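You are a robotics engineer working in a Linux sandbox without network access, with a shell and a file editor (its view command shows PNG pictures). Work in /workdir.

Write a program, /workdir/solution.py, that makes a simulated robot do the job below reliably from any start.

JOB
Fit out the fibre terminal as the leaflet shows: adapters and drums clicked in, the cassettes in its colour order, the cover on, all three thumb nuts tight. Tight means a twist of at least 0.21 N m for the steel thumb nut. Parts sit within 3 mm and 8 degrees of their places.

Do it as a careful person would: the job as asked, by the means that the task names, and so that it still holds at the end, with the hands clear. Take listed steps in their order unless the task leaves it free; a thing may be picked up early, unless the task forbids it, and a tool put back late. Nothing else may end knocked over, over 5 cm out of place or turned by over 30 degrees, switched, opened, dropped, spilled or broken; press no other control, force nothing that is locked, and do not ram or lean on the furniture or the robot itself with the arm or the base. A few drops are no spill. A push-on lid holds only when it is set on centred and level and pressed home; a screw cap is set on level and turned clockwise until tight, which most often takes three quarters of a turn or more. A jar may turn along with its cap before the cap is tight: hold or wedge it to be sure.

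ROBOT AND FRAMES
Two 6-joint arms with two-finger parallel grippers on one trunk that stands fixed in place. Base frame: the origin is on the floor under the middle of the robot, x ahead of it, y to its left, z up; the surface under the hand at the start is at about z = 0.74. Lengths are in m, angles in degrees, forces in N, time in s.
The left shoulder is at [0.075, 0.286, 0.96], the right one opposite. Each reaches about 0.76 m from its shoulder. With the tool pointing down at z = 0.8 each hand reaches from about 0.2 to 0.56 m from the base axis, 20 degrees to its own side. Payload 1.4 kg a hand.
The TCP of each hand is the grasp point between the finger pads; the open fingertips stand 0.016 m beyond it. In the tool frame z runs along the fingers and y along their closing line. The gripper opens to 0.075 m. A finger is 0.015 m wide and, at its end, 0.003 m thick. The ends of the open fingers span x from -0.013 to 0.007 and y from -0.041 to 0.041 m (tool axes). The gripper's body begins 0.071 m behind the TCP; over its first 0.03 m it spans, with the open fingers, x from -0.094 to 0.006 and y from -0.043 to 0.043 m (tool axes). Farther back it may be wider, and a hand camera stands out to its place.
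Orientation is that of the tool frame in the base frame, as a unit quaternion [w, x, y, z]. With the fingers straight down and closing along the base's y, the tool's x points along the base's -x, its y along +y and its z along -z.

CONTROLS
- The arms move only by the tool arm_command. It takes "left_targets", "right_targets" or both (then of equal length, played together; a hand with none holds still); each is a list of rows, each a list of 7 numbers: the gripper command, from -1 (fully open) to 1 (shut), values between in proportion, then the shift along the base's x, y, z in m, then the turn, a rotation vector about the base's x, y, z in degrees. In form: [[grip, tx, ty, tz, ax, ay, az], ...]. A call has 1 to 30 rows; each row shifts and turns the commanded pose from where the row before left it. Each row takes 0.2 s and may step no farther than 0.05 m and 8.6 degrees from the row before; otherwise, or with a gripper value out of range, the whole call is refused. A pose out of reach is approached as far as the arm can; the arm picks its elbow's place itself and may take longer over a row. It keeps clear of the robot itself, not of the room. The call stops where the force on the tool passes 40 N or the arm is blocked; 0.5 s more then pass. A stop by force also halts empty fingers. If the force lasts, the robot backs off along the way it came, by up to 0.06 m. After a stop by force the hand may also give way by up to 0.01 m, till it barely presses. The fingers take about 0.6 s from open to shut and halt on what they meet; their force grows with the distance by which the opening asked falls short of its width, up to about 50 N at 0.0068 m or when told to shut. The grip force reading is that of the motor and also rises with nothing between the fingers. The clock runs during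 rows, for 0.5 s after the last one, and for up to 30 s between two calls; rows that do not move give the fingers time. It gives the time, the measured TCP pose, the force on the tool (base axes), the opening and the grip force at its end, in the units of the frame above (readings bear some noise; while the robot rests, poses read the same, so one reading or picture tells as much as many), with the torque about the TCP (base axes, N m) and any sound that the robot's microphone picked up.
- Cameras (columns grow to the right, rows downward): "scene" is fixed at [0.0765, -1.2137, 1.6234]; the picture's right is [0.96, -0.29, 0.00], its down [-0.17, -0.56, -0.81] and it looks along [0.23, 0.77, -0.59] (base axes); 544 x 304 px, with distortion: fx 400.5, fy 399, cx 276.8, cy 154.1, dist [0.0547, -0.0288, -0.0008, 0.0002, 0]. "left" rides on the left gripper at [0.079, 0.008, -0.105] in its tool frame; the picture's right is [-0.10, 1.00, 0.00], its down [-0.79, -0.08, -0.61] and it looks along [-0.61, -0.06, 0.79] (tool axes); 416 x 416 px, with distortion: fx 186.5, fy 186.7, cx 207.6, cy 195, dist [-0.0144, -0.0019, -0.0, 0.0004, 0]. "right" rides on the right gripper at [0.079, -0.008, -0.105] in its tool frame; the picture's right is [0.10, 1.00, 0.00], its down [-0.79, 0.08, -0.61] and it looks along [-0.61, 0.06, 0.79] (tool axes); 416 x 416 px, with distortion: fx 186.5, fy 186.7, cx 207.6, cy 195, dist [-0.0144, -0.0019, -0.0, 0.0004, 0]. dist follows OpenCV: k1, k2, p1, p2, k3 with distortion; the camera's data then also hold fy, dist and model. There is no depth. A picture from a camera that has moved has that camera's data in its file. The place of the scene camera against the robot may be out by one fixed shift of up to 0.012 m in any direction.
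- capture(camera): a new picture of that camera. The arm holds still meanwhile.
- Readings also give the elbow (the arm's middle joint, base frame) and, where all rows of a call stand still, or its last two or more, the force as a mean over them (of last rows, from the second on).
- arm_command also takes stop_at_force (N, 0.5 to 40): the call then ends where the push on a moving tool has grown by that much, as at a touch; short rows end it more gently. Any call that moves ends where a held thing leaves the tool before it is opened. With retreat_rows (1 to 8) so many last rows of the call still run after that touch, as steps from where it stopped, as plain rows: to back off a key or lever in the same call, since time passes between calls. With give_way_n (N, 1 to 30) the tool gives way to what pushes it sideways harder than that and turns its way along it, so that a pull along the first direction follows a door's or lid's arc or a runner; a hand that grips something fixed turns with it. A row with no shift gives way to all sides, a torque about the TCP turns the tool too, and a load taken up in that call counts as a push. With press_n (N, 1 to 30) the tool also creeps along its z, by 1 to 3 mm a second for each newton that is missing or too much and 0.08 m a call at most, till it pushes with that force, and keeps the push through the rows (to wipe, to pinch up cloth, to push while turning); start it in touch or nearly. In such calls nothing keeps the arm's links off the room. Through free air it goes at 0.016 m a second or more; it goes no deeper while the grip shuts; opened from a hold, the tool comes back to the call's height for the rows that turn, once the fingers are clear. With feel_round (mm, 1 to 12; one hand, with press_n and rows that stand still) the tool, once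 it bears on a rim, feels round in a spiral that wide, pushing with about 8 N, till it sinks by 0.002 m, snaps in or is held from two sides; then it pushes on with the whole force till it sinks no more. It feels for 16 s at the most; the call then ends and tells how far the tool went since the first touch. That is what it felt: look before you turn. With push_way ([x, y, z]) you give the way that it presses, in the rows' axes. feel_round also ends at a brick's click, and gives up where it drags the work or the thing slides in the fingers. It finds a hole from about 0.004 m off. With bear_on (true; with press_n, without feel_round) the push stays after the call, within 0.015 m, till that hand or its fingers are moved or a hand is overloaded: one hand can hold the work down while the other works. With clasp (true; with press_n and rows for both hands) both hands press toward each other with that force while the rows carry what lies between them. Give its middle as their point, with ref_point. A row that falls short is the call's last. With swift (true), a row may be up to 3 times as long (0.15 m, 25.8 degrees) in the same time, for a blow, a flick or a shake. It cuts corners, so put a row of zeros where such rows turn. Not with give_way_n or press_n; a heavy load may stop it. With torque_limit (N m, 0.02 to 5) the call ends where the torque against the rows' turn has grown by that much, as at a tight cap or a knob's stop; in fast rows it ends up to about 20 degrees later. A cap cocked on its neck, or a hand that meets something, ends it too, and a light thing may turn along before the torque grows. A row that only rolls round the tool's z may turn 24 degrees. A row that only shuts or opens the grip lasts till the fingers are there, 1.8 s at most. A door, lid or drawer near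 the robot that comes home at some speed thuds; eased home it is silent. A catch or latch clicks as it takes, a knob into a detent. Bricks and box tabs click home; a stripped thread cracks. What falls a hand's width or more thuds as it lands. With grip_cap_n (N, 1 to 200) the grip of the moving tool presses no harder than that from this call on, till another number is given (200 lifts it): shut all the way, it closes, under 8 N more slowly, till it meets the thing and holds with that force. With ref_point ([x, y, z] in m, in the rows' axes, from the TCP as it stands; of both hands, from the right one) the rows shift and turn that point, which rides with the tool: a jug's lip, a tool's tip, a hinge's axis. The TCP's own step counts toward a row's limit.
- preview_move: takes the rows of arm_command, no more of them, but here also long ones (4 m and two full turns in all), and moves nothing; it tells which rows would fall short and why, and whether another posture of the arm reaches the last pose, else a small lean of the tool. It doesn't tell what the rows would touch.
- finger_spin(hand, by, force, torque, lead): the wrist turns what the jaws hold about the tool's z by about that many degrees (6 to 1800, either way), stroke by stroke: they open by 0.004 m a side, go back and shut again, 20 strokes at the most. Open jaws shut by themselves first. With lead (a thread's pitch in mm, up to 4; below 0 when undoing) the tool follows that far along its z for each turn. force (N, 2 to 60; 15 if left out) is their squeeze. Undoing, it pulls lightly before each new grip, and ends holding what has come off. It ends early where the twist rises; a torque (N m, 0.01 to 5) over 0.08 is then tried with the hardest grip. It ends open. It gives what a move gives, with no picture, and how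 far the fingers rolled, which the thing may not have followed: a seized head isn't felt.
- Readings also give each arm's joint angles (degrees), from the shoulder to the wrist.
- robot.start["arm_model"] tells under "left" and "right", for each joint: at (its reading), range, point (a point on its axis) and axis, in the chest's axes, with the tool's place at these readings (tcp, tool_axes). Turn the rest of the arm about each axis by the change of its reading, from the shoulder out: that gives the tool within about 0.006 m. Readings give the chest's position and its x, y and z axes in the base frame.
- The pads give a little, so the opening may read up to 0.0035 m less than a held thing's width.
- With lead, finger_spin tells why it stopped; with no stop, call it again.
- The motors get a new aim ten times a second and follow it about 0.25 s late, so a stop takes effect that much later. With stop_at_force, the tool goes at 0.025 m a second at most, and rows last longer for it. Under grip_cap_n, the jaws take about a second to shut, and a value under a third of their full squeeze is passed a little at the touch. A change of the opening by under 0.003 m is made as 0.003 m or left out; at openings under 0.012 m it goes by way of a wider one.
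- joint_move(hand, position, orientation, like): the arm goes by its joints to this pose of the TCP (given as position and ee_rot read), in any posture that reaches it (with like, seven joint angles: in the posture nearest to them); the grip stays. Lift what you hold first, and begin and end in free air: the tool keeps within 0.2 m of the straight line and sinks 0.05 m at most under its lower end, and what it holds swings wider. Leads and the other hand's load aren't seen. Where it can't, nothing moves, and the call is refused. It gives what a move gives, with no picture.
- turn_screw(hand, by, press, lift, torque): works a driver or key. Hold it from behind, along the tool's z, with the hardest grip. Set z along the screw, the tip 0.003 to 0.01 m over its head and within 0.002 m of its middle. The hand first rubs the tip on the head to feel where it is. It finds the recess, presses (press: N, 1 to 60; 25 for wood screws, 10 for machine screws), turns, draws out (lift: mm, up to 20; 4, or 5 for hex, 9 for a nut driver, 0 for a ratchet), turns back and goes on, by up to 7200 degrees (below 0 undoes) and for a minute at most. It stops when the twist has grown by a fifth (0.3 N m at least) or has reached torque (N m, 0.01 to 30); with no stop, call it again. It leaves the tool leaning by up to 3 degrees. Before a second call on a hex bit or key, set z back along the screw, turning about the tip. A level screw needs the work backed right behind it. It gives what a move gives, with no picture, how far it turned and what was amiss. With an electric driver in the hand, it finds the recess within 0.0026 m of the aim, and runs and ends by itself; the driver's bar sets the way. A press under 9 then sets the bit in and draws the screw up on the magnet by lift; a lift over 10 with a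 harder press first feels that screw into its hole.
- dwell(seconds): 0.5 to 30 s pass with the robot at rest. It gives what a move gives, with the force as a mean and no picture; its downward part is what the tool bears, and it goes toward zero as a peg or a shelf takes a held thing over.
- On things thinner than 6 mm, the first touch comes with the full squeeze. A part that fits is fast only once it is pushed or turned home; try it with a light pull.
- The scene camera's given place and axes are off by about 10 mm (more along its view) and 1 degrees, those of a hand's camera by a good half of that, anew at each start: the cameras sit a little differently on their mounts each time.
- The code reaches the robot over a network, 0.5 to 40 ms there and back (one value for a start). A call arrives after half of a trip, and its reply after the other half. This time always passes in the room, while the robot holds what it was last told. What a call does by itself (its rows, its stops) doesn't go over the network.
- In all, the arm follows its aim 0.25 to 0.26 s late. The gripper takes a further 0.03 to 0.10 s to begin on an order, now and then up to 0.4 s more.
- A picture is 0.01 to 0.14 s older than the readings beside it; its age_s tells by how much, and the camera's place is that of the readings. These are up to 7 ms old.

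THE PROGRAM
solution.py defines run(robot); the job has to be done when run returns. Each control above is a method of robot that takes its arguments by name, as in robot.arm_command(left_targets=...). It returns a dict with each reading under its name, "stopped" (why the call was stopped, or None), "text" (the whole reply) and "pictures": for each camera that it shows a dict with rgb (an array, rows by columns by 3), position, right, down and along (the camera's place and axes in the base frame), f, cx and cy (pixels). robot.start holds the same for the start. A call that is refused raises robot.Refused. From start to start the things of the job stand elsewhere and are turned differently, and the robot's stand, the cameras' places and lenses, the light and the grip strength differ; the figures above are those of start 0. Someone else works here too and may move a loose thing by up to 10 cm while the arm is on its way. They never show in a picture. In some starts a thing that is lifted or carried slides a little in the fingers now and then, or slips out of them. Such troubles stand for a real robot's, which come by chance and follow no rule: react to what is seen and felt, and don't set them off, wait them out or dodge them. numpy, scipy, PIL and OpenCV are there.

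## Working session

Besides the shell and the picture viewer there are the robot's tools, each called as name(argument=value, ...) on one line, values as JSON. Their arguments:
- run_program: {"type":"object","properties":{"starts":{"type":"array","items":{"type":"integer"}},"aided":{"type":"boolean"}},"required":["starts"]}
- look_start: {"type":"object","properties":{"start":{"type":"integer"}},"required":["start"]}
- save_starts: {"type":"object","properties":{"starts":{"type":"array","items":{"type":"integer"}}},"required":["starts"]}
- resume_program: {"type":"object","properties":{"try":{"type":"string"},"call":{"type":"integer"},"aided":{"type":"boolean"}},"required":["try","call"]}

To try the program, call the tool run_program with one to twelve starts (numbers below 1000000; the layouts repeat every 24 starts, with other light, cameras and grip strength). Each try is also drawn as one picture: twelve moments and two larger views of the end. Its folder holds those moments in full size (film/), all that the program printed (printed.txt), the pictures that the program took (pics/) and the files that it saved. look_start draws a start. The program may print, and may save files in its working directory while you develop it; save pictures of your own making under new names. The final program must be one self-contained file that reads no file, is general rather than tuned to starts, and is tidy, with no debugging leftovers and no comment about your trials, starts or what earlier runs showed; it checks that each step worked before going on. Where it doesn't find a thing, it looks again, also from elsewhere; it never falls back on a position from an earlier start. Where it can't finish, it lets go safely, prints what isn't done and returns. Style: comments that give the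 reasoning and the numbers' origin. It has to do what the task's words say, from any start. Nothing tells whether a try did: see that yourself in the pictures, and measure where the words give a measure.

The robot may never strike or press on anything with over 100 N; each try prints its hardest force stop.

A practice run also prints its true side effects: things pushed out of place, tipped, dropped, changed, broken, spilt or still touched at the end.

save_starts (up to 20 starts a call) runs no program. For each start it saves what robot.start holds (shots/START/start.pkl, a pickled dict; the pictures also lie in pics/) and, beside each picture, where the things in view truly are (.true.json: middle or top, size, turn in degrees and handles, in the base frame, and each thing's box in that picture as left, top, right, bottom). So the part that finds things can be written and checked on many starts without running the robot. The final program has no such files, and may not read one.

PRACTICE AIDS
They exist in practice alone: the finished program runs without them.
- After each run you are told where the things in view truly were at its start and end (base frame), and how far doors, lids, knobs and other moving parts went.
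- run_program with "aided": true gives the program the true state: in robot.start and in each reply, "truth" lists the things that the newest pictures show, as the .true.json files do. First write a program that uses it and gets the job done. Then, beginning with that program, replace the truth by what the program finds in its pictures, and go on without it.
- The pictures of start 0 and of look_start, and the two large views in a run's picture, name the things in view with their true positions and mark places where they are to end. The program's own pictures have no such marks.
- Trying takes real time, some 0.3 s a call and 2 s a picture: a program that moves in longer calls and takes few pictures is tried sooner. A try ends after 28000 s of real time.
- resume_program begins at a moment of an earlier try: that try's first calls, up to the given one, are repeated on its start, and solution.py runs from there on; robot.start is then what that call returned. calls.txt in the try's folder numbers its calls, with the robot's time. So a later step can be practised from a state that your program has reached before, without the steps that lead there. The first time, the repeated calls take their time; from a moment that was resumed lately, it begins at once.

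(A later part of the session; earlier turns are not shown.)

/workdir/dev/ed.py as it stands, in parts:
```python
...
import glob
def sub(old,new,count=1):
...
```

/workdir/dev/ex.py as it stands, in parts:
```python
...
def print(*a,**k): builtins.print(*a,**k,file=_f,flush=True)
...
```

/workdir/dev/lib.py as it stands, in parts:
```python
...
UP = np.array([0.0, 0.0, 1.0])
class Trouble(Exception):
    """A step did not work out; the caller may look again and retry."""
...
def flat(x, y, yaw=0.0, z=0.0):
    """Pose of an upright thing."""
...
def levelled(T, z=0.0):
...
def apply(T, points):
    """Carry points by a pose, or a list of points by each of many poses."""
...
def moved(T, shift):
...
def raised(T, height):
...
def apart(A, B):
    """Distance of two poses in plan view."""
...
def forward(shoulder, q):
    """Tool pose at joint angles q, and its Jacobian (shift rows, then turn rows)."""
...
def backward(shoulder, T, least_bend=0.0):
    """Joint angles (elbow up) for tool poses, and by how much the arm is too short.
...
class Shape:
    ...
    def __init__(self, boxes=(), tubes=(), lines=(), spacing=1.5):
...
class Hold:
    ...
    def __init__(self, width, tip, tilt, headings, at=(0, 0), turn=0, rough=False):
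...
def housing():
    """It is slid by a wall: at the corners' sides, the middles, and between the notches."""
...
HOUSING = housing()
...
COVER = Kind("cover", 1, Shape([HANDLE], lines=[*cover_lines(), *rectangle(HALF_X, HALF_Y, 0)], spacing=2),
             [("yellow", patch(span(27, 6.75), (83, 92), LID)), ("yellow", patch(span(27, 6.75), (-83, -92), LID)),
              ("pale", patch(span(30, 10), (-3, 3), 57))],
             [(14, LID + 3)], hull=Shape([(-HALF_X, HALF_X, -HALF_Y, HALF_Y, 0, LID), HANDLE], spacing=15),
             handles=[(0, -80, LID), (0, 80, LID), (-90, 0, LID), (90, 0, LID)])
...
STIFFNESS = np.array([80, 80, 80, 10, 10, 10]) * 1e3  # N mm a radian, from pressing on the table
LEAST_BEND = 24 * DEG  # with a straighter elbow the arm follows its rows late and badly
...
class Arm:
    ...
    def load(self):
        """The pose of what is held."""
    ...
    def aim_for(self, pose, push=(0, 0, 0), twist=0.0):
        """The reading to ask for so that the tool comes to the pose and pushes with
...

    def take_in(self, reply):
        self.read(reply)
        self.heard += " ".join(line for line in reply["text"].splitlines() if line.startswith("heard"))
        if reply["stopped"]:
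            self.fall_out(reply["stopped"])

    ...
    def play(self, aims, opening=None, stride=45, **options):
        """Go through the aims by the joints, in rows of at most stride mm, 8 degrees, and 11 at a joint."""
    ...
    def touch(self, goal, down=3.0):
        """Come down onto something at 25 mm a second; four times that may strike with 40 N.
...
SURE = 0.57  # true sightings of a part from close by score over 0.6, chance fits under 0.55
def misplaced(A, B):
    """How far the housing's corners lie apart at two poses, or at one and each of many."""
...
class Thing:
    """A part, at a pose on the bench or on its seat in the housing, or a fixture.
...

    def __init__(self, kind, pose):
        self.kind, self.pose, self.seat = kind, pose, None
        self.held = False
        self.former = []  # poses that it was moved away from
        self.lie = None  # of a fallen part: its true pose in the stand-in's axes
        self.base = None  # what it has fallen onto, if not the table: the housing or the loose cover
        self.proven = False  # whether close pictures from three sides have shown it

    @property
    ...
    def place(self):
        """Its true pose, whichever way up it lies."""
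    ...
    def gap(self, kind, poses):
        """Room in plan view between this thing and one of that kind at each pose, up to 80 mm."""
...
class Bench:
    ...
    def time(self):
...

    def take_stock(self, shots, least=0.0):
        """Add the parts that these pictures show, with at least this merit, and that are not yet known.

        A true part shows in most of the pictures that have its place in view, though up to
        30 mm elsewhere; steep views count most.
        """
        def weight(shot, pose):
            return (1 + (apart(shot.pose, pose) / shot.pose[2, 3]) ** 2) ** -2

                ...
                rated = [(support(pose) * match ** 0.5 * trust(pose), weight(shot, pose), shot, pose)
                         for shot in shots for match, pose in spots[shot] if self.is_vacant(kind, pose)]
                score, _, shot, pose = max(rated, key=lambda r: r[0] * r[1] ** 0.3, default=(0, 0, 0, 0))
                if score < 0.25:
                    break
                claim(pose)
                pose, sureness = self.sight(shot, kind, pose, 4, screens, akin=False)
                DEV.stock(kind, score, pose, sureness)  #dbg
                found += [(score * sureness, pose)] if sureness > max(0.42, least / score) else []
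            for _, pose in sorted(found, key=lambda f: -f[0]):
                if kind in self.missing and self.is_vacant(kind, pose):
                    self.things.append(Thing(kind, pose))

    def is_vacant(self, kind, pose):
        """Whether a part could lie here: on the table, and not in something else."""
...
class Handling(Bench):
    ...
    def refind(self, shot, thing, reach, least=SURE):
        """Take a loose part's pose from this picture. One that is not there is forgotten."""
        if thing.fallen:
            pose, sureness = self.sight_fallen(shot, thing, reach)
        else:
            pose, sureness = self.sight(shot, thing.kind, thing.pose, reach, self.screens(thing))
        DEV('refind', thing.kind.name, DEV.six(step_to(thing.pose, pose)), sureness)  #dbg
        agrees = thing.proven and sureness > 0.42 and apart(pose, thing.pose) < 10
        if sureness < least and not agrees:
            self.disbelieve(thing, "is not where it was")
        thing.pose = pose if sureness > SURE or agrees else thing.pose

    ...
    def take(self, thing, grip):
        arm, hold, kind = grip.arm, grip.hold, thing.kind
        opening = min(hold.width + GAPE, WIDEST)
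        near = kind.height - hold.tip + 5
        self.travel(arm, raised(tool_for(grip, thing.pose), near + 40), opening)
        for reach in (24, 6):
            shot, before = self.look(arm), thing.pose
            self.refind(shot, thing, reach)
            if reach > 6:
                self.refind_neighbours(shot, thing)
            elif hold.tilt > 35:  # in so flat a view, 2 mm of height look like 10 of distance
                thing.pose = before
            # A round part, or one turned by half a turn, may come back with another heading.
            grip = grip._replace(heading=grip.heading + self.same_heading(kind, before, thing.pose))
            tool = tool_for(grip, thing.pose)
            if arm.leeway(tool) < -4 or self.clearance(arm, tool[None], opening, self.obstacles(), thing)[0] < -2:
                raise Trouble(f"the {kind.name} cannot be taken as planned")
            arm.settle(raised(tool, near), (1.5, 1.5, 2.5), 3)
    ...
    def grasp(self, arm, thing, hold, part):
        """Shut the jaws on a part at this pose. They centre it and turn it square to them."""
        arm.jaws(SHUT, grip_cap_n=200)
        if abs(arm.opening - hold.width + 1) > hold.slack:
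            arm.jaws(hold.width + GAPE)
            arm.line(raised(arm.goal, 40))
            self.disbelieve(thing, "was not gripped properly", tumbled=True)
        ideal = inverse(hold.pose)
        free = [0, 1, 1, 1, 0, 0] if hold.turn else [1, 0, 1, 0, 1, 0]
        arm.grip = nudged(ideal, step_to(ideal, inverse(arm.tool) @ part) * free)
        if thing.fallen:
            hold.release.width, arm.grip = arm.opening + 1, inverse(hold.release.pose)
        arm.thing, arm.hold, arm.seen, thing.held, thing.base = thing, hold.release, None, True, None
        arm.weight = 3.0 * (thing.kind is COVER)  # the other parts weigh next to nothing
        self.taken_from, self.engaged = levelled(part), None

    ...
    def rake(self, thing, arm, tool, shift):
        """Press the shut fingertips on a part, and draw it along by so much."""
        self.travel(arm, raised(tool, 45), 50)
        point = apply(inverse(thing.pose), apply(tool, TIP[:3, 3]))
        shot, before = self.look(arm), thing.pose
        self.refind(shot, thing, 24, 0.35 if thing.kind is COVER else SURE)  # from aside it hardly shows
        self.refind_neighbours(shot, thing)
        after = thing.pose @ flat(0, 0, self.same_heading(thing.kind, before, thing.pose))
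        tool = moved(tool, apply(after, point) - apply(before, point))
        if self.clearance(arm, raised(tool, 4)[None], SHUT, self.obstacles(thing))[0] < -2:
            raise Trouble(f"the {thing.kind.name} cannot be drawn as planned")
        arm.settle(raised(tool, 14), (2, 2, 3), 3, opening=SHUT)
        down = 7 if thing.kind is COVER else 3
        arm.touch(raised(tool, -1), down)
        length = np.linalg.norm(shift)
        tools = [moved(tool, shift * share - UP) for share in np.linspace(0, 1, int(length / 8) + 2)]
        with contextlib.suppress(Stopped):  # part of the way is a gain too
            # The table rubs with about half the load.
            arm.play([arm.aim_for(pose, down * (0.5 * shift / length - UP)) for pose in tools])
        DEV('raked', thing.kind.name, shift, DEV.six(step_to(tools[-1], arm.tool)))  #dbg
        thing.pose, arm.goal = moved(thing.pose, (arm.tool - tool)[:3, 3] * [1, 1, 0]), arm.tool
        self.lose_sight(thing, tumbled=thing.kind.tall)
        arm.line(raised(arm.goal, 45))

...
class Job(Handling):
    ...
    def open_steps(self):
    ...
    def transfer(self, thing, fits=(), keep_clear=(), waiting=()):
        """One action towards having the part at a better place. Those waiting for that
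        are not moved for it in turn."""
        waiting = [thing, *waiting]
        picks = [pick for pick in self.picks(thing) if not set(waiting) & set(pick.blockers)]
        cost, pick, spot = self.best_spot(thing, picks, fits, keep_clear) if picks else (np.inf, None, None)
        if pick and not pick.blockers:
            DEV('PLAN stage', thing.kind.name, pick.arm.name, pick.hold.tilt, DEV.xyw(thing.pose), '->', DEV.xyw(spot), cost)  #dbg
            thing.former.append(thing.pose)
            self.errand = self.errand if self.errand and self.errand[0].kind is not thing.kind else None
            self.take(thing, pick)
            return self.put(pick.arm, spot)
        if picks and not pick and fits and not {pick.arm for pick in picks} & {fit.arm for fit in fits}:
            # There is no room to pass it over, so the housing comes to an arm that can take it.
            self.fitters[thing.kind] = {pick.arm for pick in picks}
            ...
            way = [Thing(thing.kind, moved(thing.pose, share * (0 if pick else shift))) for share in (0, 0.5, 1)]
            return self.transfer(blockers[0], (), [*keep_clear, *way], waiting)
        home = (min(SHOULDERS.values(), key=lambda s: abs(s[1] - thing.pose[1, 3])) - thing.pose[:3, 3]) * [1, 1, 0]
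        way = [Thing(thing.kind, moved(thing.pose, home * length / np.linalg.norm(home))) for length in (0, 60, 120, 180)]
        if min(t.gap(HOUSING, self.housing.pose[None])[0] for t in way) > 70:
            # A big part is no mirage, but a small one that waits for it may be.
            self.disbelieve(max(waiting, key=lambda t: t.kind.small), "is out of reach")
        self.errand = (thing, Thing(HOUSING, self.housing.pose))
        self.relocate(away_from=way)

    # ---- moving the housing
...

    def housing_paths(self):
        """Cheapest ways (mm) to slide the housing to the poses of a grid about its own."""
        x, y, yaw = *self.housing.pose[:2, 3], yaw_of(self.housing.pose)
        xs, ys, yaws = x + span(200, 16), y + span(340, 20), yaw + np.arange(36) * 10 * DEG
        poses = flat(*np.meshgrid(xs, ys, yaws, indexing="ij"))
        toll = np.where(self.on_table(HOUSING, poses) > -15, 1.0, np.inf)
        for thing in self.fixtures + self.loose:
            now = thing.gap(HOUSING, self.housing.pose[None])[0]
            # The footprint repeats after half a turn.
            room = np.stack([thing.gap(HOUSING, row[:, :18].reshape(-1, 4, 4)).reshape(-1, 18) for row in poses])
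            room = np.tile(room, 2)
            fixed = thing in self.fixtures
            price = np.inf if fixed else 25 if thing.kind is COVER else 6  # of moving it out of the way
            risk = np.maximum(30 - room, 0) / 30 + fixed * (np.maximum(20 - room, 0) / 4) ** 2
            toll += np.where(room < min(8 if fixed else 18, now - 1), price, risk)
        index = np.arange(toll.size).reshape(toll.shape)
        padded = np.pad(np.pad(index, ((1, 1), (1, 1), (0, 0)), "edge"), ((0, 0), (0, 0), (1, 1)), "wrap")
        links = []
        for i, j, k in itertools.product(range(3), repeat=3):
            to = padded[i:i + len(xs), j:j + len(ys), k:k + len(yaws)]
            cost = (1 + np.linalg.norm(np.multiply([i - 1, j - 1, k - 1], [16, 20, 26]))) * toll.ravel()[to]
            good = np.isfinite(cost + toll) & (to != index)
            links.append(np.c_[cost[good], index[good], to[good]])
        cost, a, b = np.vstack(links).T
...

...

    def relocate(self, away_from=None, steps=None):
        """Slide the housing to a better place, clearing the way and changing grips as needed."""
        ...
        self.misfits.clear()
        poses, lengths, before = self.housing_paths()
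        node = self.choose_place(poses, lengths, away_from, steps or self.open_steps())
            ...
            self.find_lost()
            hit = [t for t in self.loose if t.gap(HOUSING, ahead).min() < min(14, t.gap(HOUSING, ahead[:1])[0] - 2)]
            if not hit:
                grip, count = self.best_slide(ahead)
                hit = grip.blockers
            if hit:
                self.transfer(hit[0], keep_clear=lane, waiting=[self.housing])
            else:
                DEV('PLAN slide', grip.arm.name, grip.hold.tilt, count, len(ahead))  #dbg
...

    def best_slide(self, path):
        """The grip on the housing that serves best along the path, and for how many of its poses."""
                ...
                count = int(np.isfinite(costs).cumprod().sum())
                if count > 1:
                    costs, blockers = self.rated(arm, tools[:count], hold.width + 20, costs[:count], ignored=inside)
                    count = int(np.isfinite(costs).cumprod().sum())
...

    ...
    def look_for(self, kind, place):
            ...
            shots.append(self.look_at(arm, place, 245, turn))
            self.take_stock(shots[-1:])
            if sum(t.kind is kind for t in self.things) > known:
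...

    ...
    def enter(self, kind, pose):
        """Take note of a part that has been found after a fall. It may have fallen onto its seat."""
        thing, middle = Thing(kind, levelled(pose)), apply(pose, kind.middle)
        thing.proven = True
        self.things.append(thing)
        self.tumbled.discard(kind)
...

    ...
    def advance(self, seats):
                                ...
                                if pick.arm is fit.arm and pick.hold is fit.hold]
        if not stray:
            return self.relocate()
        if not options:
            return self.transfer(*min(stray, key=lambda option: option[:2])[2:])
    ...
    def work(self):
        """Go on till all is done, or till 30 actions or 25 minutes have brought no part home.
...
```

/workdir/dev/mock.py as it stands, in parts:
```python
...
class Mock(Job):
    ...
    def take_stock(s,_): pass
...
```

View /workdir/v/a.png

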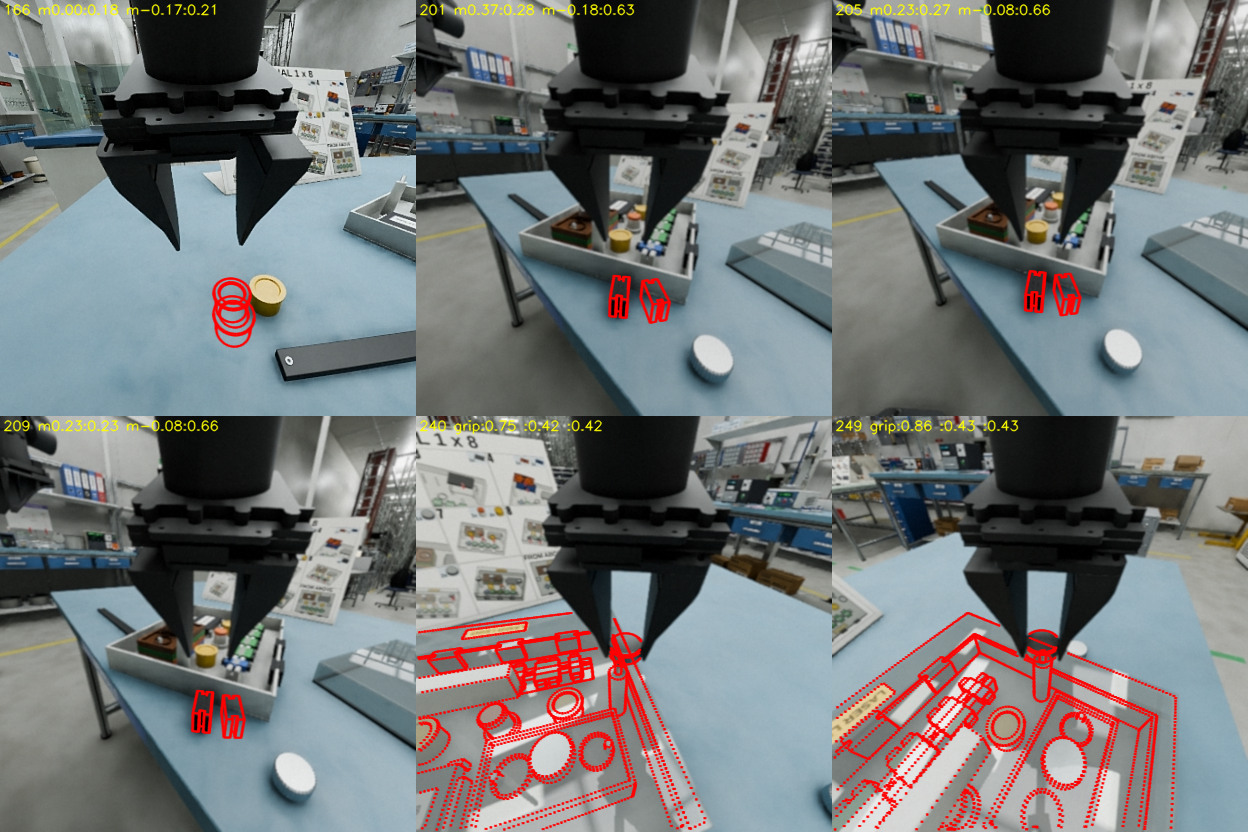

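```bash
cd /workdir/dev; export OMP_NUM_THREADS=1; rm -rf /tmp/src_ctx17; cp -r ../src /tmp/src_ctx17; grep -h "was blocked" ../runs/032_start*/log.txt ../runs/030_start*/log.txt | sed 's/^\[[^]]*\] //' | cut -c1-70 | sed 's/[-0-9. ]*$//' | sort | uniq -c | sort -rn | head; cat > /tmp/e.py <<'E'
from ed import *
# 4: proven things
sub('''        agrees = thing.proven and sureness > 0.42 and apart(pose, thing.pose) < 10
        if sureness < least and not agrees:
''','''        # Shade and blur lower the score, so less will do for a proven part that has kept its place.
        agrees = thing.proven and sureness > 0.33 + apart(pose, thing.pose) / 150
        if sureness < least and not agrees:
''')
sub('''            self.refind(shot, thing, reach)
            if reach > 6:
''','''            self.refind(shot, thing, reach, -1 if thing.proven and reach == 6 else SURE)
            if reach > 6:
''')
sub('''        arm.thing, arm.hold, arm.seen, thing.held, thing.base = thing, hold.release, None, True, None
''','''        arm.thing, arm.hold, arm.seen = thing, hold.release, None
        thing.held, thing.base, thing.proven = True, None, False
''')
sub('''    def __init__(self, kind, pose):
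        self.kind, self.pose, self.seat = kind, pose, None
''','''    def __init__(self, kind, pose, proven=False):
        self.kind, self.pose, self.seat = kind, pose, None
        self.proven = proven  # whether close pictures have left no doubt of it
''')
sub('''        self.proven = False  # whether close pictures from three sides have shown it
''','')
sub('''        thing, middle = Thing(kind, levelled(pose)), apply(pose, kind.middle)
        thing.proven = True
''','''        thing, middle = Thing(kind, levelled(pose), proven=True), apply(pose, kind.middle)
''')
sub('''    def take_stock(self, shots, least=0.0):''','''    def take_stock(self, shots, least=0.0, close=False):''')
sub('''                found += [(score * sureness, pose)] if sureness > max(0.42, least / score) else []
            for _, pose in sorted(found, key=lambda f: -f[0]):
                if kind in self.missing and self.is_vacant(kind, pose):
                    self.things.append(Thing(kind, pose))
''','''                if sureness > max(0.42, least / score):
                    found.append((score * sureness, Thing(kind, pose, proven=close and sureness > 0.8)))
            for _, thing in sorted(found, key=lambda f: -f[0]):
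                if kind in self.missing and self.is_vacant(kind, thing.pose):
                    self.things.append(thing)
''')
sub('''self.take_stock(shots[-1:])''','''self.take_stock(shots[-1:], close=True)''')
# 1: recursion
sub('''        waiting = [thing, *waiting]
        picks =''','''        waiting = [thing, *waiting]
        if len(waiting) > 6:
            raise Trouble(f"too much is in the way of the {waiting[-1].kind.name}")
        picks =''')
sub('''        self.relocate(away_from=way)
''','''        self.relocate(away_from=way, waiting=waiting)
''')
sub('''    def housing_paths(self):
        """Cheapest ways (mm) to slide the housing to the poses of a grid about its own."""''','''    def housing_paths(self, waiting):
        """Cheapest ways (mm) to slide the housing to the poses of a grid about its own.
        Loose things can be moved out of its way, unless they are waiting for it."""''')
sub('''            price = np.inf if fixed else 25 if thing.kind is COVER else 6  # of moving it out of the way
''','''            price = np.inf if fixed or thing in waiting else 25 if thing.kind is COVER else 6
''')
sub('''    def relocate(self, away_from=None, steps=None):''','''    def relocate(self, away_from=None, steps=None, waiting=()):''')
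sub('''self.housing_paths()''','''self.housing_paths(waiting)''')
sub('''            hit = [t for t in self.loose if t.gap(HOUSING, ahead).min() < min(14, t.gap(HOUSING, ahead[:1])[0] - 2)]
            if not hit:
                grip, count = self.best_slide(ahead)
                hit = grip.blockers
            if hit:
                self.transfer(hit[0], keep_clear=lane, waiting=[self.housing])
''','''            hit = [t for t in self.loose if t not in waiting
                   and t.gap(HOUSING, ahead).min() < min(14, t.gap(HOUSING, ahead[:1])[0] - 2)]
            if not hit:
                grip, count = self.best_slide(ahead, waiting)
                hit = grip.blockers
            if hit:
                self.transfer(hit[0], keep_clear=lane, waiting=[self.housing, *waiting])
                if misplaced(self.housing.pose, ahead[0]) > 35:  # the housing itself has had to make way
                    return
''')
sub('''    def best_slide(self, path):''','''    def best_slide(self, path, waiting):''')
sub('''                if count > 1:
                    # A pull or push''','''                if count > 1 and not set(blockers[0] + blockers[1]) & set(waiting):
                    # A pull or push''')
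# 2: far parts first
sub('''        if not stray:
            return self.relocate()
''','''        if not stray:  # what is out of reach is drawn in first, or the housing might come to stand before it
            far = [thing for thing in picks if not picks[thing] and thing.kind is not COVER]
            return self.transfer(far[0]) if far else self.relocate()
''')
# 3: rake force
sub('''        down = 7 if thing.kind is COVER else 3
        arm.touch(raised(tool, -1), down)
        length = np.linalg.norm(shift)
        tools = [moved(tool, shift * share - UP) for share in np.linspace(0, 1, int(length / 8) + 2)]
        with contextlib.suppress(Stopped):  # part of the way is a gain too
            # The table rubs with about half the load.
            arm.play([arm.aim_for(pose, down * (0.5 * shift / length - UP)) for pose in tools])
''','''        length = np.linalg.norm(shift)
        tools = [moved(tool, shift * share - UP) for share in np.linspace(0, 1, int(length / 8) + 2)]
        push = 0.5 * shift / length - UP  # the table rubs with about half the load
        # With its aim 90 mm beyond the tool, the robot takes the arm to be blocked.
        down = min(7 if thing.kind is COVER else 3, 65 / max(arm.give(pose, push) for pose in tools))
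        arm.touch(raised(tool, -1), down)
        with contextlib.suppress(Stopped):  # part of the way is a gain too
            arm.play([arm.aim_for(pose, down * push) for pose in tools])
''')
sub('''    def take_in(self, reply):''','''    def give(self, pose, push):
        """By how many mm the arm yields to a force at this pose."""
        J = forward(self.shoulder, backward(self.shoulder, pose, LEAST_BEND)[0])[1][:3]
        return np.linalg.norm(J @ (push @ J / STIFFNESS))

    def take_in(self, reply):''')
E
PYTHONPATH=.:$PYTHONPATH python /tmp/e.py; ../build; cat mock.py mk.py | head -150; ./lg 032_start386 0 9999 'rake|blocked' | cut -c1-200
```

```text
      6 press stopped the right arm: stopped in row 3 (right hand): the arm wa
      3 press stopped the left arm: stopped in row 3 (left hand): the arm was
      3 press stopped the left arm: stopped in row 2 (left hand): the arm was
      2 press stopped the right arm: stopped in row 2 (right hand): the arm wa
      2 TROUBLE the left arm: stopped in row 19 (left hand): the arm was block
      1 press stopped the right arm: stopped in row 1 (right hand): the arm wa
      1 press stopped the left arm: stopped in row 1 (left hand): the arm was
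      1 TROUBLE the left arm: stopped in row 20 (left hand): the arm was block
from lib import *; import traceback,lib,pickle,sys,time,io,glob
ST={}
for f in ("stock_96.pkl","stock_1.pkl"): ST.update({k%24:v for k,v in pickle.load(open(f,"rb")).items()})
K={k.name:k for k in KINDS}
class Rb: Refused=KeyError; start=pickle.load(open('/workdir/shots/0/start.pkl','rb'))
class Mock(Job):
    def get_bearings(s): pass
    def search(s,k): raise Trouble("search "+k.name)
    def survey(s): return []
    def map_table(s,_): pass
    def take_stock(s,_): pass
    def lose(s,t,why,tumbled=0): raise Trouble(t.kind.name+why)
    def find_lost(s): pass
    def park(s,a): pass
    def take(s,t,g): g.arm.thing=t; g.arm.hold=g.hold; t.held=True; s.note('')
    def note(s,x): s.acts.append(x) if x else 0
    def put(s,arm,pose): t=arm.thing; t.held=False; arm.thing=None; t.pose=pose; s.note('s:'+t.kind.name[:2]+t.kind.name.split()[-1][:3])
    def fit(s,seat,g): t=g.arm.thing; t.held=False; g.arm.thing=None; t.seat=seat; seat.thing=t; seat.fast=True; s.set_housing(s.housing.pose); s.worst=max(s.worst,(round(float(g.cost),1),seat.name,g.hold.tilt))
    def start_thread(s,seat,g): s.fit(seat,g)
    def rake(s,t,arm,tool,shift): t.pose=s.trail(t,apply(tool,TIP[:3,3]),shift)[-1]; s.note('r:'+t.kind.name[:2]+t.kind.name.split()[-1][:3])
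    def slide(s,g,path): s.note(f'H{apart(path[0],path[-1]):.0f}/{wrapped(yaw_of(path[-1])-yaw_of(path[0]))/DEG:.0f}'); s.set_housing(path[-1])
def setup(st):
    d=ST[st]; j=Mock(Rb); j.acts=[]; j.worst=(0,'',0); j.housing.pose=d['H']; j.table=d['table']; j.strip=Thing(STRIP,d['strip']); j.leaflet=Thing(LEAFLET,d['leaflet']); j.fixtures+=[j.strip,j.leaflet]
    j.things=[Thing(K[n],p) for n,p in d['things']]
    EXTRA={14:[('cover',flat(540,-425,-100*DEG))],22:[('cover',flat(530,-480,-88*DEG))],18:[('cover',flat(520,-500,0))],2:[('thumb nut',flat(715,-20))],23:[('capsule',flat(470,-400))]}
    for n,p in EXTRA.get(st,[]):
        if sum(t.kind is K[n] for t in j.things)<K[n].count: j.things.append(Thing(K[n],p))
    return j
if __name__=='__main__':
    v='v' in sys.argv
    for st in [int(a) for a in sys.argv[1:] if a.isdigit()]:
        j=setup(st); DEV.f=None if v else io.StringIO(); t=time.time(); msgs=[]; lib.print=lambda *a: msgs.append(str(a[-1])); DEV.crash=lambda: (print(traceback.format_exc()),sys.exit())
        for a in j.arms: a.offsets[3]=DEG*(6*('o' in sys.argv)-5*('n' in sys.argv))
        j.work()
        print(st,f'{time.time()-t:.0f}s',' '.join(j.acts)[:260],j.worst,[s.name for s in sum(j.open_steps(),[])][:1],set(msgs) or '',flush=True)
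"mock on logged first scenes: python mk.py [o] 026_start335 ..."
from sc import *; import re,io,time,rv,lib,traceback
def one(run,off):
    L=open(f'/workdir/runs/{run}/log.txt').read(); nxt=int(re.search(r'p(\d+)\] PLAN',L).group(1))+1
    j=load(run,nxt); rv._c.clear()
    if run.endswith('335'): next(t for t in j.things if t.kind is GROMMET and apart(t.pose,flat(529,-177))<30).pose=flat(724,138,-117*DEG)
    for a in j.arms:
        a.offsets=a.offsets.copy()
        if off is not None: a.offsets[3]=off*DEG
    DEV.f=None if 'v' in sys.argv else io.StringIO(); t=time.time(); msgs=[]; lib.print=lambda *a: msgs.append(str(a[-1])); DEV.crash=lambda: (print(traceback.format_exc()),sys.exit())
    j.work(); print(run[-3:],int(run[-3:])%24,off,f'{time.time()-t:.0f}s',len(j.acts),' '.join(j.acts)[:int(os.environ.get('W',200))],j.worst,[s.name for s in sum(j.open_steps(),[])][:1],set(msgs) or '',flush=True)
for r in sys.argv[1:]:
    if '_' in r: one(os.path.basename(r),6 if 'o' in sys.argv else -5 if 'n' in sys.argv else None)
[246s c170 p40] press stopped the right arm: stopped in row 3 (right hand): the arm was blocked; the commanded pose is now the measured one 
[423s c313 p65] press stopped the right arm: stopped in row 3 (right hand): the arm was blocked; the commanded pose is now the measured one heard: sna
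[436s c322 p67] PLAN rake cover left [584 -285 -87 0 0] [-44.5 6.4 0] 122 3.13
[466s c330 p68] TROUBLE the left arm: stopped in row 19 (left hand): the arm was blocked (hand on something outside); the commanded pose is now the me
[467s c331 p68] PLAN rake cover left [584 -285 -87 0 0] [-44.5 6.4 0] 122 2.85
[487s c341 p69] TROUBLE the left arm: stopped in row 20 (left hand): the arm was blocked (hand on something outside); the commanded pose is now the me
[488s c342 p69] PLAN rake cover left [593 -290 -87 0 0] [-44.6 6.2 0] 122 3.42
[510s c352 p70] raked cover [-44.6 6.2 0] [0.8 -13.4 0.7 3.1 0.8 -1.5]
[686s c491 p90] press stopped the right arm: stopped in row 3 (right hand): the arm was blocked; the commanded pose is now the measured one 
[708s c513 p93] press stopped the right arm: stopped in row 3 (right hand): the arm was blocked (hand on something outside); the commanded pose is now
[851s c633 p115] PLAN rake green cassette left [703 349 77 0 0] [-64.3 -63 0] 146 -0.38
[870s c641 p116] raked green cassette [-64.3 -63 0] [1.1 2.8 2.8 -0.6 -0.5 0]
[878s c646 p117] PLAN rake green cassette left [647 289 75 0 0] [-135 2.5 0] 162 -3.07
[897s c655 p118] raked green cassette [-135 2.5 0] [1.4 3.4 3 -0.9 0.2 -0.1]
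[946s c700 p126] PLAN rake brown cassette left [590 396 -71 0 0] [-78.1 44.7 0] 170 -1.69
[962s c707 p127] raked brown cassette [-78.1 44.7 0] [5.2 0.1 1.3 -0.8 1.1 -0.1]
[1473s c1037 p181] press stopped the right arm: stopped in row 2 (right hand): the arm was blocked; the commanded pose is now the measured one heard: 
```

```bash
cd /workdir/dev; export OMP_NUM_THREADS=1; (W=170 timeout 560 python mk.py $(ls -d ../runs/032_start*) > /tmp/m1.txt 2>&1 &) ; timeout 560 python mock.py 12 13 14 15 16 17 18 19 20 21 22 23 > /tmp/m2.txt 2>&1; sleep 20; cut -c1-330 /tmp/m1.txt /tmp/m2.txt
```

```text
384 0 None 6s 5 s:spspl s:orcas s:grcas s:brcas s:drdru (6.3, 'stack nut', 16) [] 
385 1 None 25s 14 H43/-10 s:spspl s:spspl H38/50 r:orcas r:brcas H225/-40 s:cacap r:drdru s:drdru s:grgro s:grgro s:cocov s:cocov (4.8, 'right cover nut', 16) [] 
386 2 None 15s 12 s:cocov s:spspl s:thnut H48/-20 s:grada s:grada r:grcas s:grcas H0/-80 s:drdru s:thnut s:thnut (6.0, 'left cover nut', 16) [] 
387 3 None 18s 7 s:grada H62/10 r:orcas r:blcas s:blcas r:brcas s:thnut (3.4, 'orange cassette', 22) [] 
388 4 None 14s 8 s:thnut s:thnut H52/0 s:spspl s:spspl s:orcas s:grcas s:thnut (4.9, 'brown cassette', 35) [] 
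389 5 None 16s 9 H62/0 s:blcas r:orcas s:orcas s:grcas r:brcas s:brcas s:drdru s:thnut (5.7, 'splitter', 28) [] 
390 6 None 17s 15 s:grada H38/90 r:grcas r:grcas r:brcas s:drdru r:drdru H51/-70 H26/-10 s:drdru H280/-10 r:cocov s:cocov s:thnut s:thnut (5.6, 'orange cassette', 35) [] 
391 7 None 31s 30 s:grada s:grada s:thnut H48/10 r:brcas s:brcas H40/0 s:grada s:grada s:grada H52/-80 s:spspl s:spspl H26/70 H16/60 H38/30 r:orcas H38/50 H38/20 s:drdru H38/-40 H0/-80 H75 (5.6, 'orange cassette', 35) [] 
392 8 None 13s 5 H32/0 s:thnut s:grgro r:thnut s:thnut (4.9, 'brown cassette', 35) [] 
12 22s r:orcas r:orcas s:orcas s:grcas s:blada H101/0 s:blada r:brcas r:brcas H60/80 H38/10 s:cacap s:drdru s:grgro s:grgro s:thnut r:cocov H160/-10 s:thnut (5.6, 'brown cassette', 35) [] 
13 24s s:grada s:grada H52/10 s:grada s:thnut H43/-40 s:spspl s:spspl r:blcas H26/50 H20/70 H26/10 r:orcas r:brcas s:cacap H62/-90 H262/20 s:cocov s:thnut s:thnut (6.0, 'right cover nut', 16) [] 
14 13s H52/-10 s:spspl r:brcas s:thnut s:thnut (5.9, 'stack nut', 16) [] 
15 15s H62/80 s:spspl s:brcas s:drdru H62/-50 s:thnut (4.9, 'stack nut', 16) [] 
16 14s s:blcas r:orcas s:orcas r:grcas s:grcas s:brcas H43/0 s:drdru r:thnut (6.0, 'left cover nut', 16) [] 
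17 17s s:thnut H38/0 s:blcas r:orcas r:grcas r:orcas s:drdru r:drdru s:drdru s:grgro H82/-70 H38/-10 r:cocov s:thnut (6.0, 'orange cassette', 35) [] 
18 8s s:grada s:grcas r:brcas s:drdru s:thnut s:thnut (5.8, 'orange cassette', 28) [] 
19 13s s:thnut H48/0 r:orcas s:brcas (3.6, 'orange cassette', 22) [] 
20 15s s:spspl s:blcas s:orcas s:grcas r:brcas s:brcas H51/10 s:thnut (6.4, 'brown cassette', 35) [] 
Traceback (most recent call last):
  File "/workdir/dev/mock.py", line 32, in <module>
    j=setup(st); DEV.f=None if v else io.StringIO(); t=time.time(); msgs=[]; lib.print=lambda *a: msgs.append(str(a[-1])); DEV.crash=lambda: (print(traceback.format_exc()),sys.exit())
  File "/workdir/dev/mock.py", line 23, in setup
    d=ST[st]; j=Mock(Rb); j.acts=[]; j.worst=(0,'',0); j.housing.pose=d['H']; j.table=d['table']; j.strip=Thing(STRIP,d['strip']); j.leaflet=Thing(LEAFLET,d['leaflet']); j.fixtures+=[j.strip,j.leaflet]
      ~~^^^^
KeyError: 21
```

```bash
cd /workdir/dev; export OMP_NUM_THREADS=1; tail -n 3 /tmp/m1.txt | cut -c1-330; cat sc.py | head -40; cat > /tmp/t.py <<'E'
from sc import *; import io,time,rv,lib,traceback
# the deadlock of start 390: far drum right behind the housing
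for xy in ((742,229),(690,240),(670,250),(680,200)):
    j=load('032_start390',199); 
    for a in j.arms: a.offsets=a.offsets.copy()
    d=max((t for t in j.loose if t.kind is DRUM),key=lambda t:t.pose[0,3]); d.pose=flat(*xy)
    DEV.f=io.StringIO(); t=time.time(); msgs=[]; lib.print=lambda *a: msgs.append(str(a[-1])); DEV.crash=lambda: (print(traceback.format_exc()),sys.exit())
    print(DEV.xyw(j.housing.pose),[s.name for s in j.open_steps()[0]],j.housing.gap(DRUM,d.pose[None]))
    j.work(); print(xy,f'{time.time()-t:.0f}s',' '.join(j.acts),[s.name for s in sum(j.open_steps(),[])][:1],set(msgs),flush=True)
E
PYTHONPATH=.:$PYTHONPATH timeout 500 python /tmp/t.py
```

```text
390 6 None 17s 15 s:grada H38/90 r:grcas r:grcas r:brcas s:drdru r:drdru H51/-70 H26/-10 s:drdru H280/-10 r:cocov s:cocov s:thnut s:thnut (5.6, 'orange cassette', 35) [] 
391 7 None 31s 30 s:grada s:grada s:thnut H48/10 r:brcas s:brcas H40/0 s:grada s:grada s:grada H52/-80 s:spspl s:spspl H26/70 H16/60 H38/30 r:orcas H38/50 H38/20 s:drdru H38/-40 H0/-80 H75 (5.6, 'orange cassette', 35) [] 
392 8 None 13s 5 H32/0 s:thnut s:grgro r:thnut s:thnut (4.9, 'brown cassette', 35) [] 
"job with the scene that was logged with a picture"
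from rv import *; import mock,io
KK={**KINDS,'leaflet':LEAFLET,'trunk':TRUNK}
def load(run,i,cls=None):
    M=meta(run)[0]; sc=M[i]['scene']; j=(cls or mock.Mock)(mock.Rb); j.acts=[]; j.worst=(0,'',0); j.housing.pose=sc['H']; j.table=sc['table']
    j.fixtures=[Thing(KK[n],T) for n,T in sc['fixtures']]
    j.strip=next((t for t in j.fixtures if t.kind is STRIP),None); j.leaflet=next((t for t in j.fixtures if t.kind is LEAFLET),None); seats={s.name:s for s in sum(j.steps,[])}
    for n,T,seat,held in sc['things']:
        t=Thing(KK[n],T); t.held=held; j.things.append(t)
        if seat: j.assign(seats[seat],t); seats[seat].fast=True
    for a in j.arms:
        m=next((m for m in M[i::-1] if m['arm']==a.name),None); a.offsets=m['offsets']; a.lean=np.zeros(3); a.bracket=m['mount']; a.balance=m.get('balance',np.ones(3)); a.table_colour=m['table']; a.q=m['q']
    return j
def jshot(j,run,i):
    s=shot(run,i); s.clutter=[(t.kind.hull if t.kind is COVER else t.kind.shape,t.pose) for t in j.obstacles()]; return s
[551 270 -85   0   0] ['right drum'] [66.1]
(742, 229) 6s r:drdru H163/0 s:drdru s:grgro s:grgro r:cocov s:cocov s:thnut s:thnut [] set()
[551 270 -85   0   0] ['right drum'] [15.2]
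(690, 240) 6s H187/0 s:drdru s:grgro s:grgro r:cocov s:cocov s:thnut s:thnut [] set()
[551 270 -85   0   0] ['right drum'] [-3.9]
(670, 250) 6s H187/-100 s:drdru s:grgro s:grgro r:cocov s:cocov s:thnut s:thnut [] set()
[551 270 -85   0   0] ['right drum'] [1.9]
(680, 200) 6s H144/0 s:drdru s:grgro s:grgro r:cocov s:cocov s:thnut s:thnut [] set()
```

```bash
cd /workdir/dev; export OMP_NUM_THREADS=1; sleep 30; tail -n 4 /tmp/m1.txt | cut -c1-330; ps aux | grep mk.py | head -3; cat ../src/a_base.py
```

```text
392 8 None 13s 5 H32/0 s:thnut s:grgro r:thnut s:thnut (4.9, 'brown cassette', 35) [] 
393 9 None 17s 15 s:thnut s:thnut H88/-60 s:grada s:spspl r:orcas r:grcas r:orcas r:brcas s:brcas s:drdru H62/-100 H32/-20 s:drdru s:thnut (5.0, 'left cover nut', 16) [] 
394 10 None 16s 10 s:grada s:cacap H26/80 r:orcas s:brcas H111/-50 s:drdru r:cocov s:thnut s:cocov (6.0, 'right cover nut', 16) [] 
395 11 None 13s 11 s:grada s:grcas H75/60 s:spspl s:orcas r:brcas s:drdru H51/-60 H38/-10 r:cocov s:thnut (5.2, 'left cover nut', 16) [] 
agent     3848  0.0  0.0   4320  2644 ?        S    10:47   0:00 grep mk.py
"""Fit out the fibre terminal in the order of its leaflet.

The arms are soft and their readings are several degrees off, so every part is
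measured with a hand camera against the fingers and against the housing, by
fitting the edges of a small solid model. The last millimetre is left to the
arm's own give. Where a seat or a part is out of comfortable reach, the
housing or the part is first slid or passed to a better place.

Lengths are in mm and angles in radians unless a name or a table says degrees.
Axes are those of the robot's base, with z counted from the table top.
"""
import contextlib
import functools
import itertools
from collections import defaultdict, namedtuple

import cv2
import numpy as np
from scipy.optimize import least_squares
from scipy.sparse import csgraph, csr_matrix
from scipy.spatial.transform import Rotation

TABLE = np.array([0.0, 0.0, 740.0])  # the table top in the base frame
DEG = np.pi / 180
UP = np.array([0.0, 0.0, 1.0])


class Trouble(Exception):
    """A step did not work out; the caller may look again and retry."""


class Stopped(Trouble):
    """The robot has ended a move early."""


# ---------------------------------------------------------------- geometry

def rot(axis, angle):
    """Turn about x, y or z (0, 1, 2); angle may be an array."""
    angle = np.asarray(angle, float)
    i, j = (axis + 1) % 3, (axis + 2) % 3
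    R = np.zeros(angle.shape + (3, 3))
    R[..., axis, axis] = 1
    R[..., i, i] = R[..., j, j] = np.cos(angle)
    R[..., j, i] = np.sin(angle)
    R[..., i, j] = -np.sin(angle)
    return R


def rot_by(vector):
    return cv2.Rodrigues(np.asarray(vector, float))[0]


def rot_vector(R):
    return Rotation.from_matrix(R).as_rotvec()


def frame(p=(0, 0, 0), R=np.eye(3)):
    """Pose matrix, or a stack of them."""
    p = np.asarray(p, float)
    T = np.zeros(np.broadcast_shapes(p.shape[:-1], R.shape[:-2]) + (4, 4))
    T[..., :3, :3], T[..., :3, 3], T[..., 3, 3] = R, p, 1
    return T


def flat(x, y, yaw=0.0, z=0.0):
    """Pose of an upright thing."""
    return frame(np.stack(np.broadcast_arrays(x, y, z), -1), rot(2, yaw))


def yaw_of(T):
    return np.arctan2(T[..., 1, 0], T[..., 0, 0])


def levelled(T, z=0.0):
    return flat(T[0, 3], T[1, 3], yaw_of(T), z)


def inverse(T):
    R = np.swapaxes(T[..., :3, :3], -1, -2)
    return frame(-(R @ T[..., :3, 3:])[..., 0], R)


def apply(T, points):
    """Carry points by a pose, or a list of points by each of many poses."""
    shift = T[:3, 3] if T.ndim == 2 else T[..., None, :3, 3]
    return np.asarray(points) @ np.swapaxes(T[..., :3, :3], -1, -2) + shift


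def moved(T, shift):
    return frame(T[..., :3, 3] + shift, T[..., :3, :3])


def raised(T, height):
    return moved(T, height * UP)


def nudged(T, step):
    """T after a shift and a turn (six numbers) in its own axes."""
    return T @ frame(step[:3], rot_by(step[3:]))


def step_to(A, B):
    """The step for which nudged(A, step) is B."""
    D = inverse(A) @ B
    return np.r_[D[:3, 3], rot_vector(D[:3, :3])]


def between(A, B, share):
    return nudged(A, share * step_to(A, B))


def apart(A, B):
    """Distance of two poses in plan view."""
    return np.hypot(A[..., 0, 3] - B[..., 0, 3], A[..., 1, 3] - B[..., 1, 3])


def wrapped(angle, period=2 * np.pi):
    return (angle + period / 2) % period - period / 2


def span(half, step):
    n = int(round(half / step))
    return np.arange(-n, n + 1) * step


def mesh(*axes):
    return [a.ravel() for a in np.meshgrid(*axes, indexing="ij")]


def around(pose, shifts, turns):
    """The pose shifted along x and y and turned about its vertical, in all combinations."""
    x, y, yaw = mesh(shifts, shifts, np.multiply(turns, DEG))
    return moved(flat(x, y, yaw) @ frame(R=pose[:3, :3]), pose[:3, 3])


def circle(count):
    """Level unit vectors all round."""
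    return rot(2, np.arange(count) * 2 * np.pi / count)[..., 0]


# -------------------------------------------------------------- kinematics

# Link offsets and ranges of robot.start["arm_model"], restated with all joints
# at zero when the arm points straight up and with the right arm's senses.
SHOULDERS = {"left": np.array([60.0, 300, 220]), "right": np.array([60.0, -300, 220])}
AXES = (2, 1, 1, 1, 0, 2)
LINKS = np.array([[0, 0, 0], [20, 0, 0], [0, 0, 264], [-60, 0, 245], [0, 0, 74], [0, 0, 0]])
WRIST_TO_TCP = np.array([44, 0, 166.3])
UPPER_ARM, FOREARM, STRAIGHT_ELBOW = 264, np.hypot(60, 245), np.arctan2(60, 245)
RANGES = np.array([[-148, 148], [-88, 118], [2, 175], [-88, 88], [-88, 88], [-118, 118]]) * DEG


def forward(shoulder, q):
    """Tool pose at joint angles q, and its Jacobian (shift rows, then turn rows)."""
    R, p, axes, pivots = np.eye(3), shoulder, [], []
    for angle, axis, link in zip(q, AXES, LINKS):
        p = p + R @ link
        axes.append(R[:, axis])
        pivots.append(p)
        R = R @ rot(axis, angle)
    p = p + R @ WRIST_TO_TCP
    return frame(p, R), np.vstack([np.cross(axes, p - np.array(pivots)).T, np.transpose(axes)])


def backward(shoulder, T, least_bend=0.0):
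    """Joint angles (elbow up) for tool poses, and by how much the arm is too short.

    Out of reach, the wrist stays on the line from the shoulder to its place.
    """
    R = T[..., :3, :3]
    wrist = T[..., :3, 3] - R @ WRIST_TO_TCP - shoulder
    swing = np.arctan2(wrist[..., 1], wrist[..., 0])
    M = rot(2, -swing) @ R
    pitch = np.arctan2(M[..., 0, 2], M[..., 2, 2]) % (2 * np.pi)
    out = np.hypot(wrist[..., 0], wrist[..., 1]) - LINKS[1, 0] - LINKS[4, 2] * np.sin(pitch)
    up = wrist[..., 2] - LINKS[4, 2] * np.cos(pitch)
    cosine = (out ** 2 + up ** 2 - UPPER_ARM ** 2 - FOREARM ** 2) / (2 * UPPER_ARM * FOREARM)
    bend = np.maximum(np.arccos(np.clip(cosine, -1, 1)), least_bend)
    lift = np.arctan2(out, up) - np.arctan2(FOREARM * np.sin(bend), UPPER_ARM + FOREARM * np.cos(bend))
    elbow = bend + STRAIGHT_ELBOW
    q = np.stack([swing, lift, elbow, pitch - lift - elbow, -np.arcsin(np.clip(M[..., 1, 2], -1, 1)),
                  np.arctan2(M[..., 1, 0], M[..., 1, 1])], -1)
    return q, np.hypot(out, up) - UPPER_ARM - FOREARM


def pointing(yaw, tilt, roll=0.0):
    """Tool axes with the fingers down, then tipped by tilt towards the heading yaw.

    Without roll the jaws close level and across that heading, and the camera is
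    on the side that the fingers point away from.
    """
    return rot(2, yaw) @ rot(1, -np.asarray(tilt)) @ rot(2, roll) @ np.diag([-1.0, 1, -1])
```

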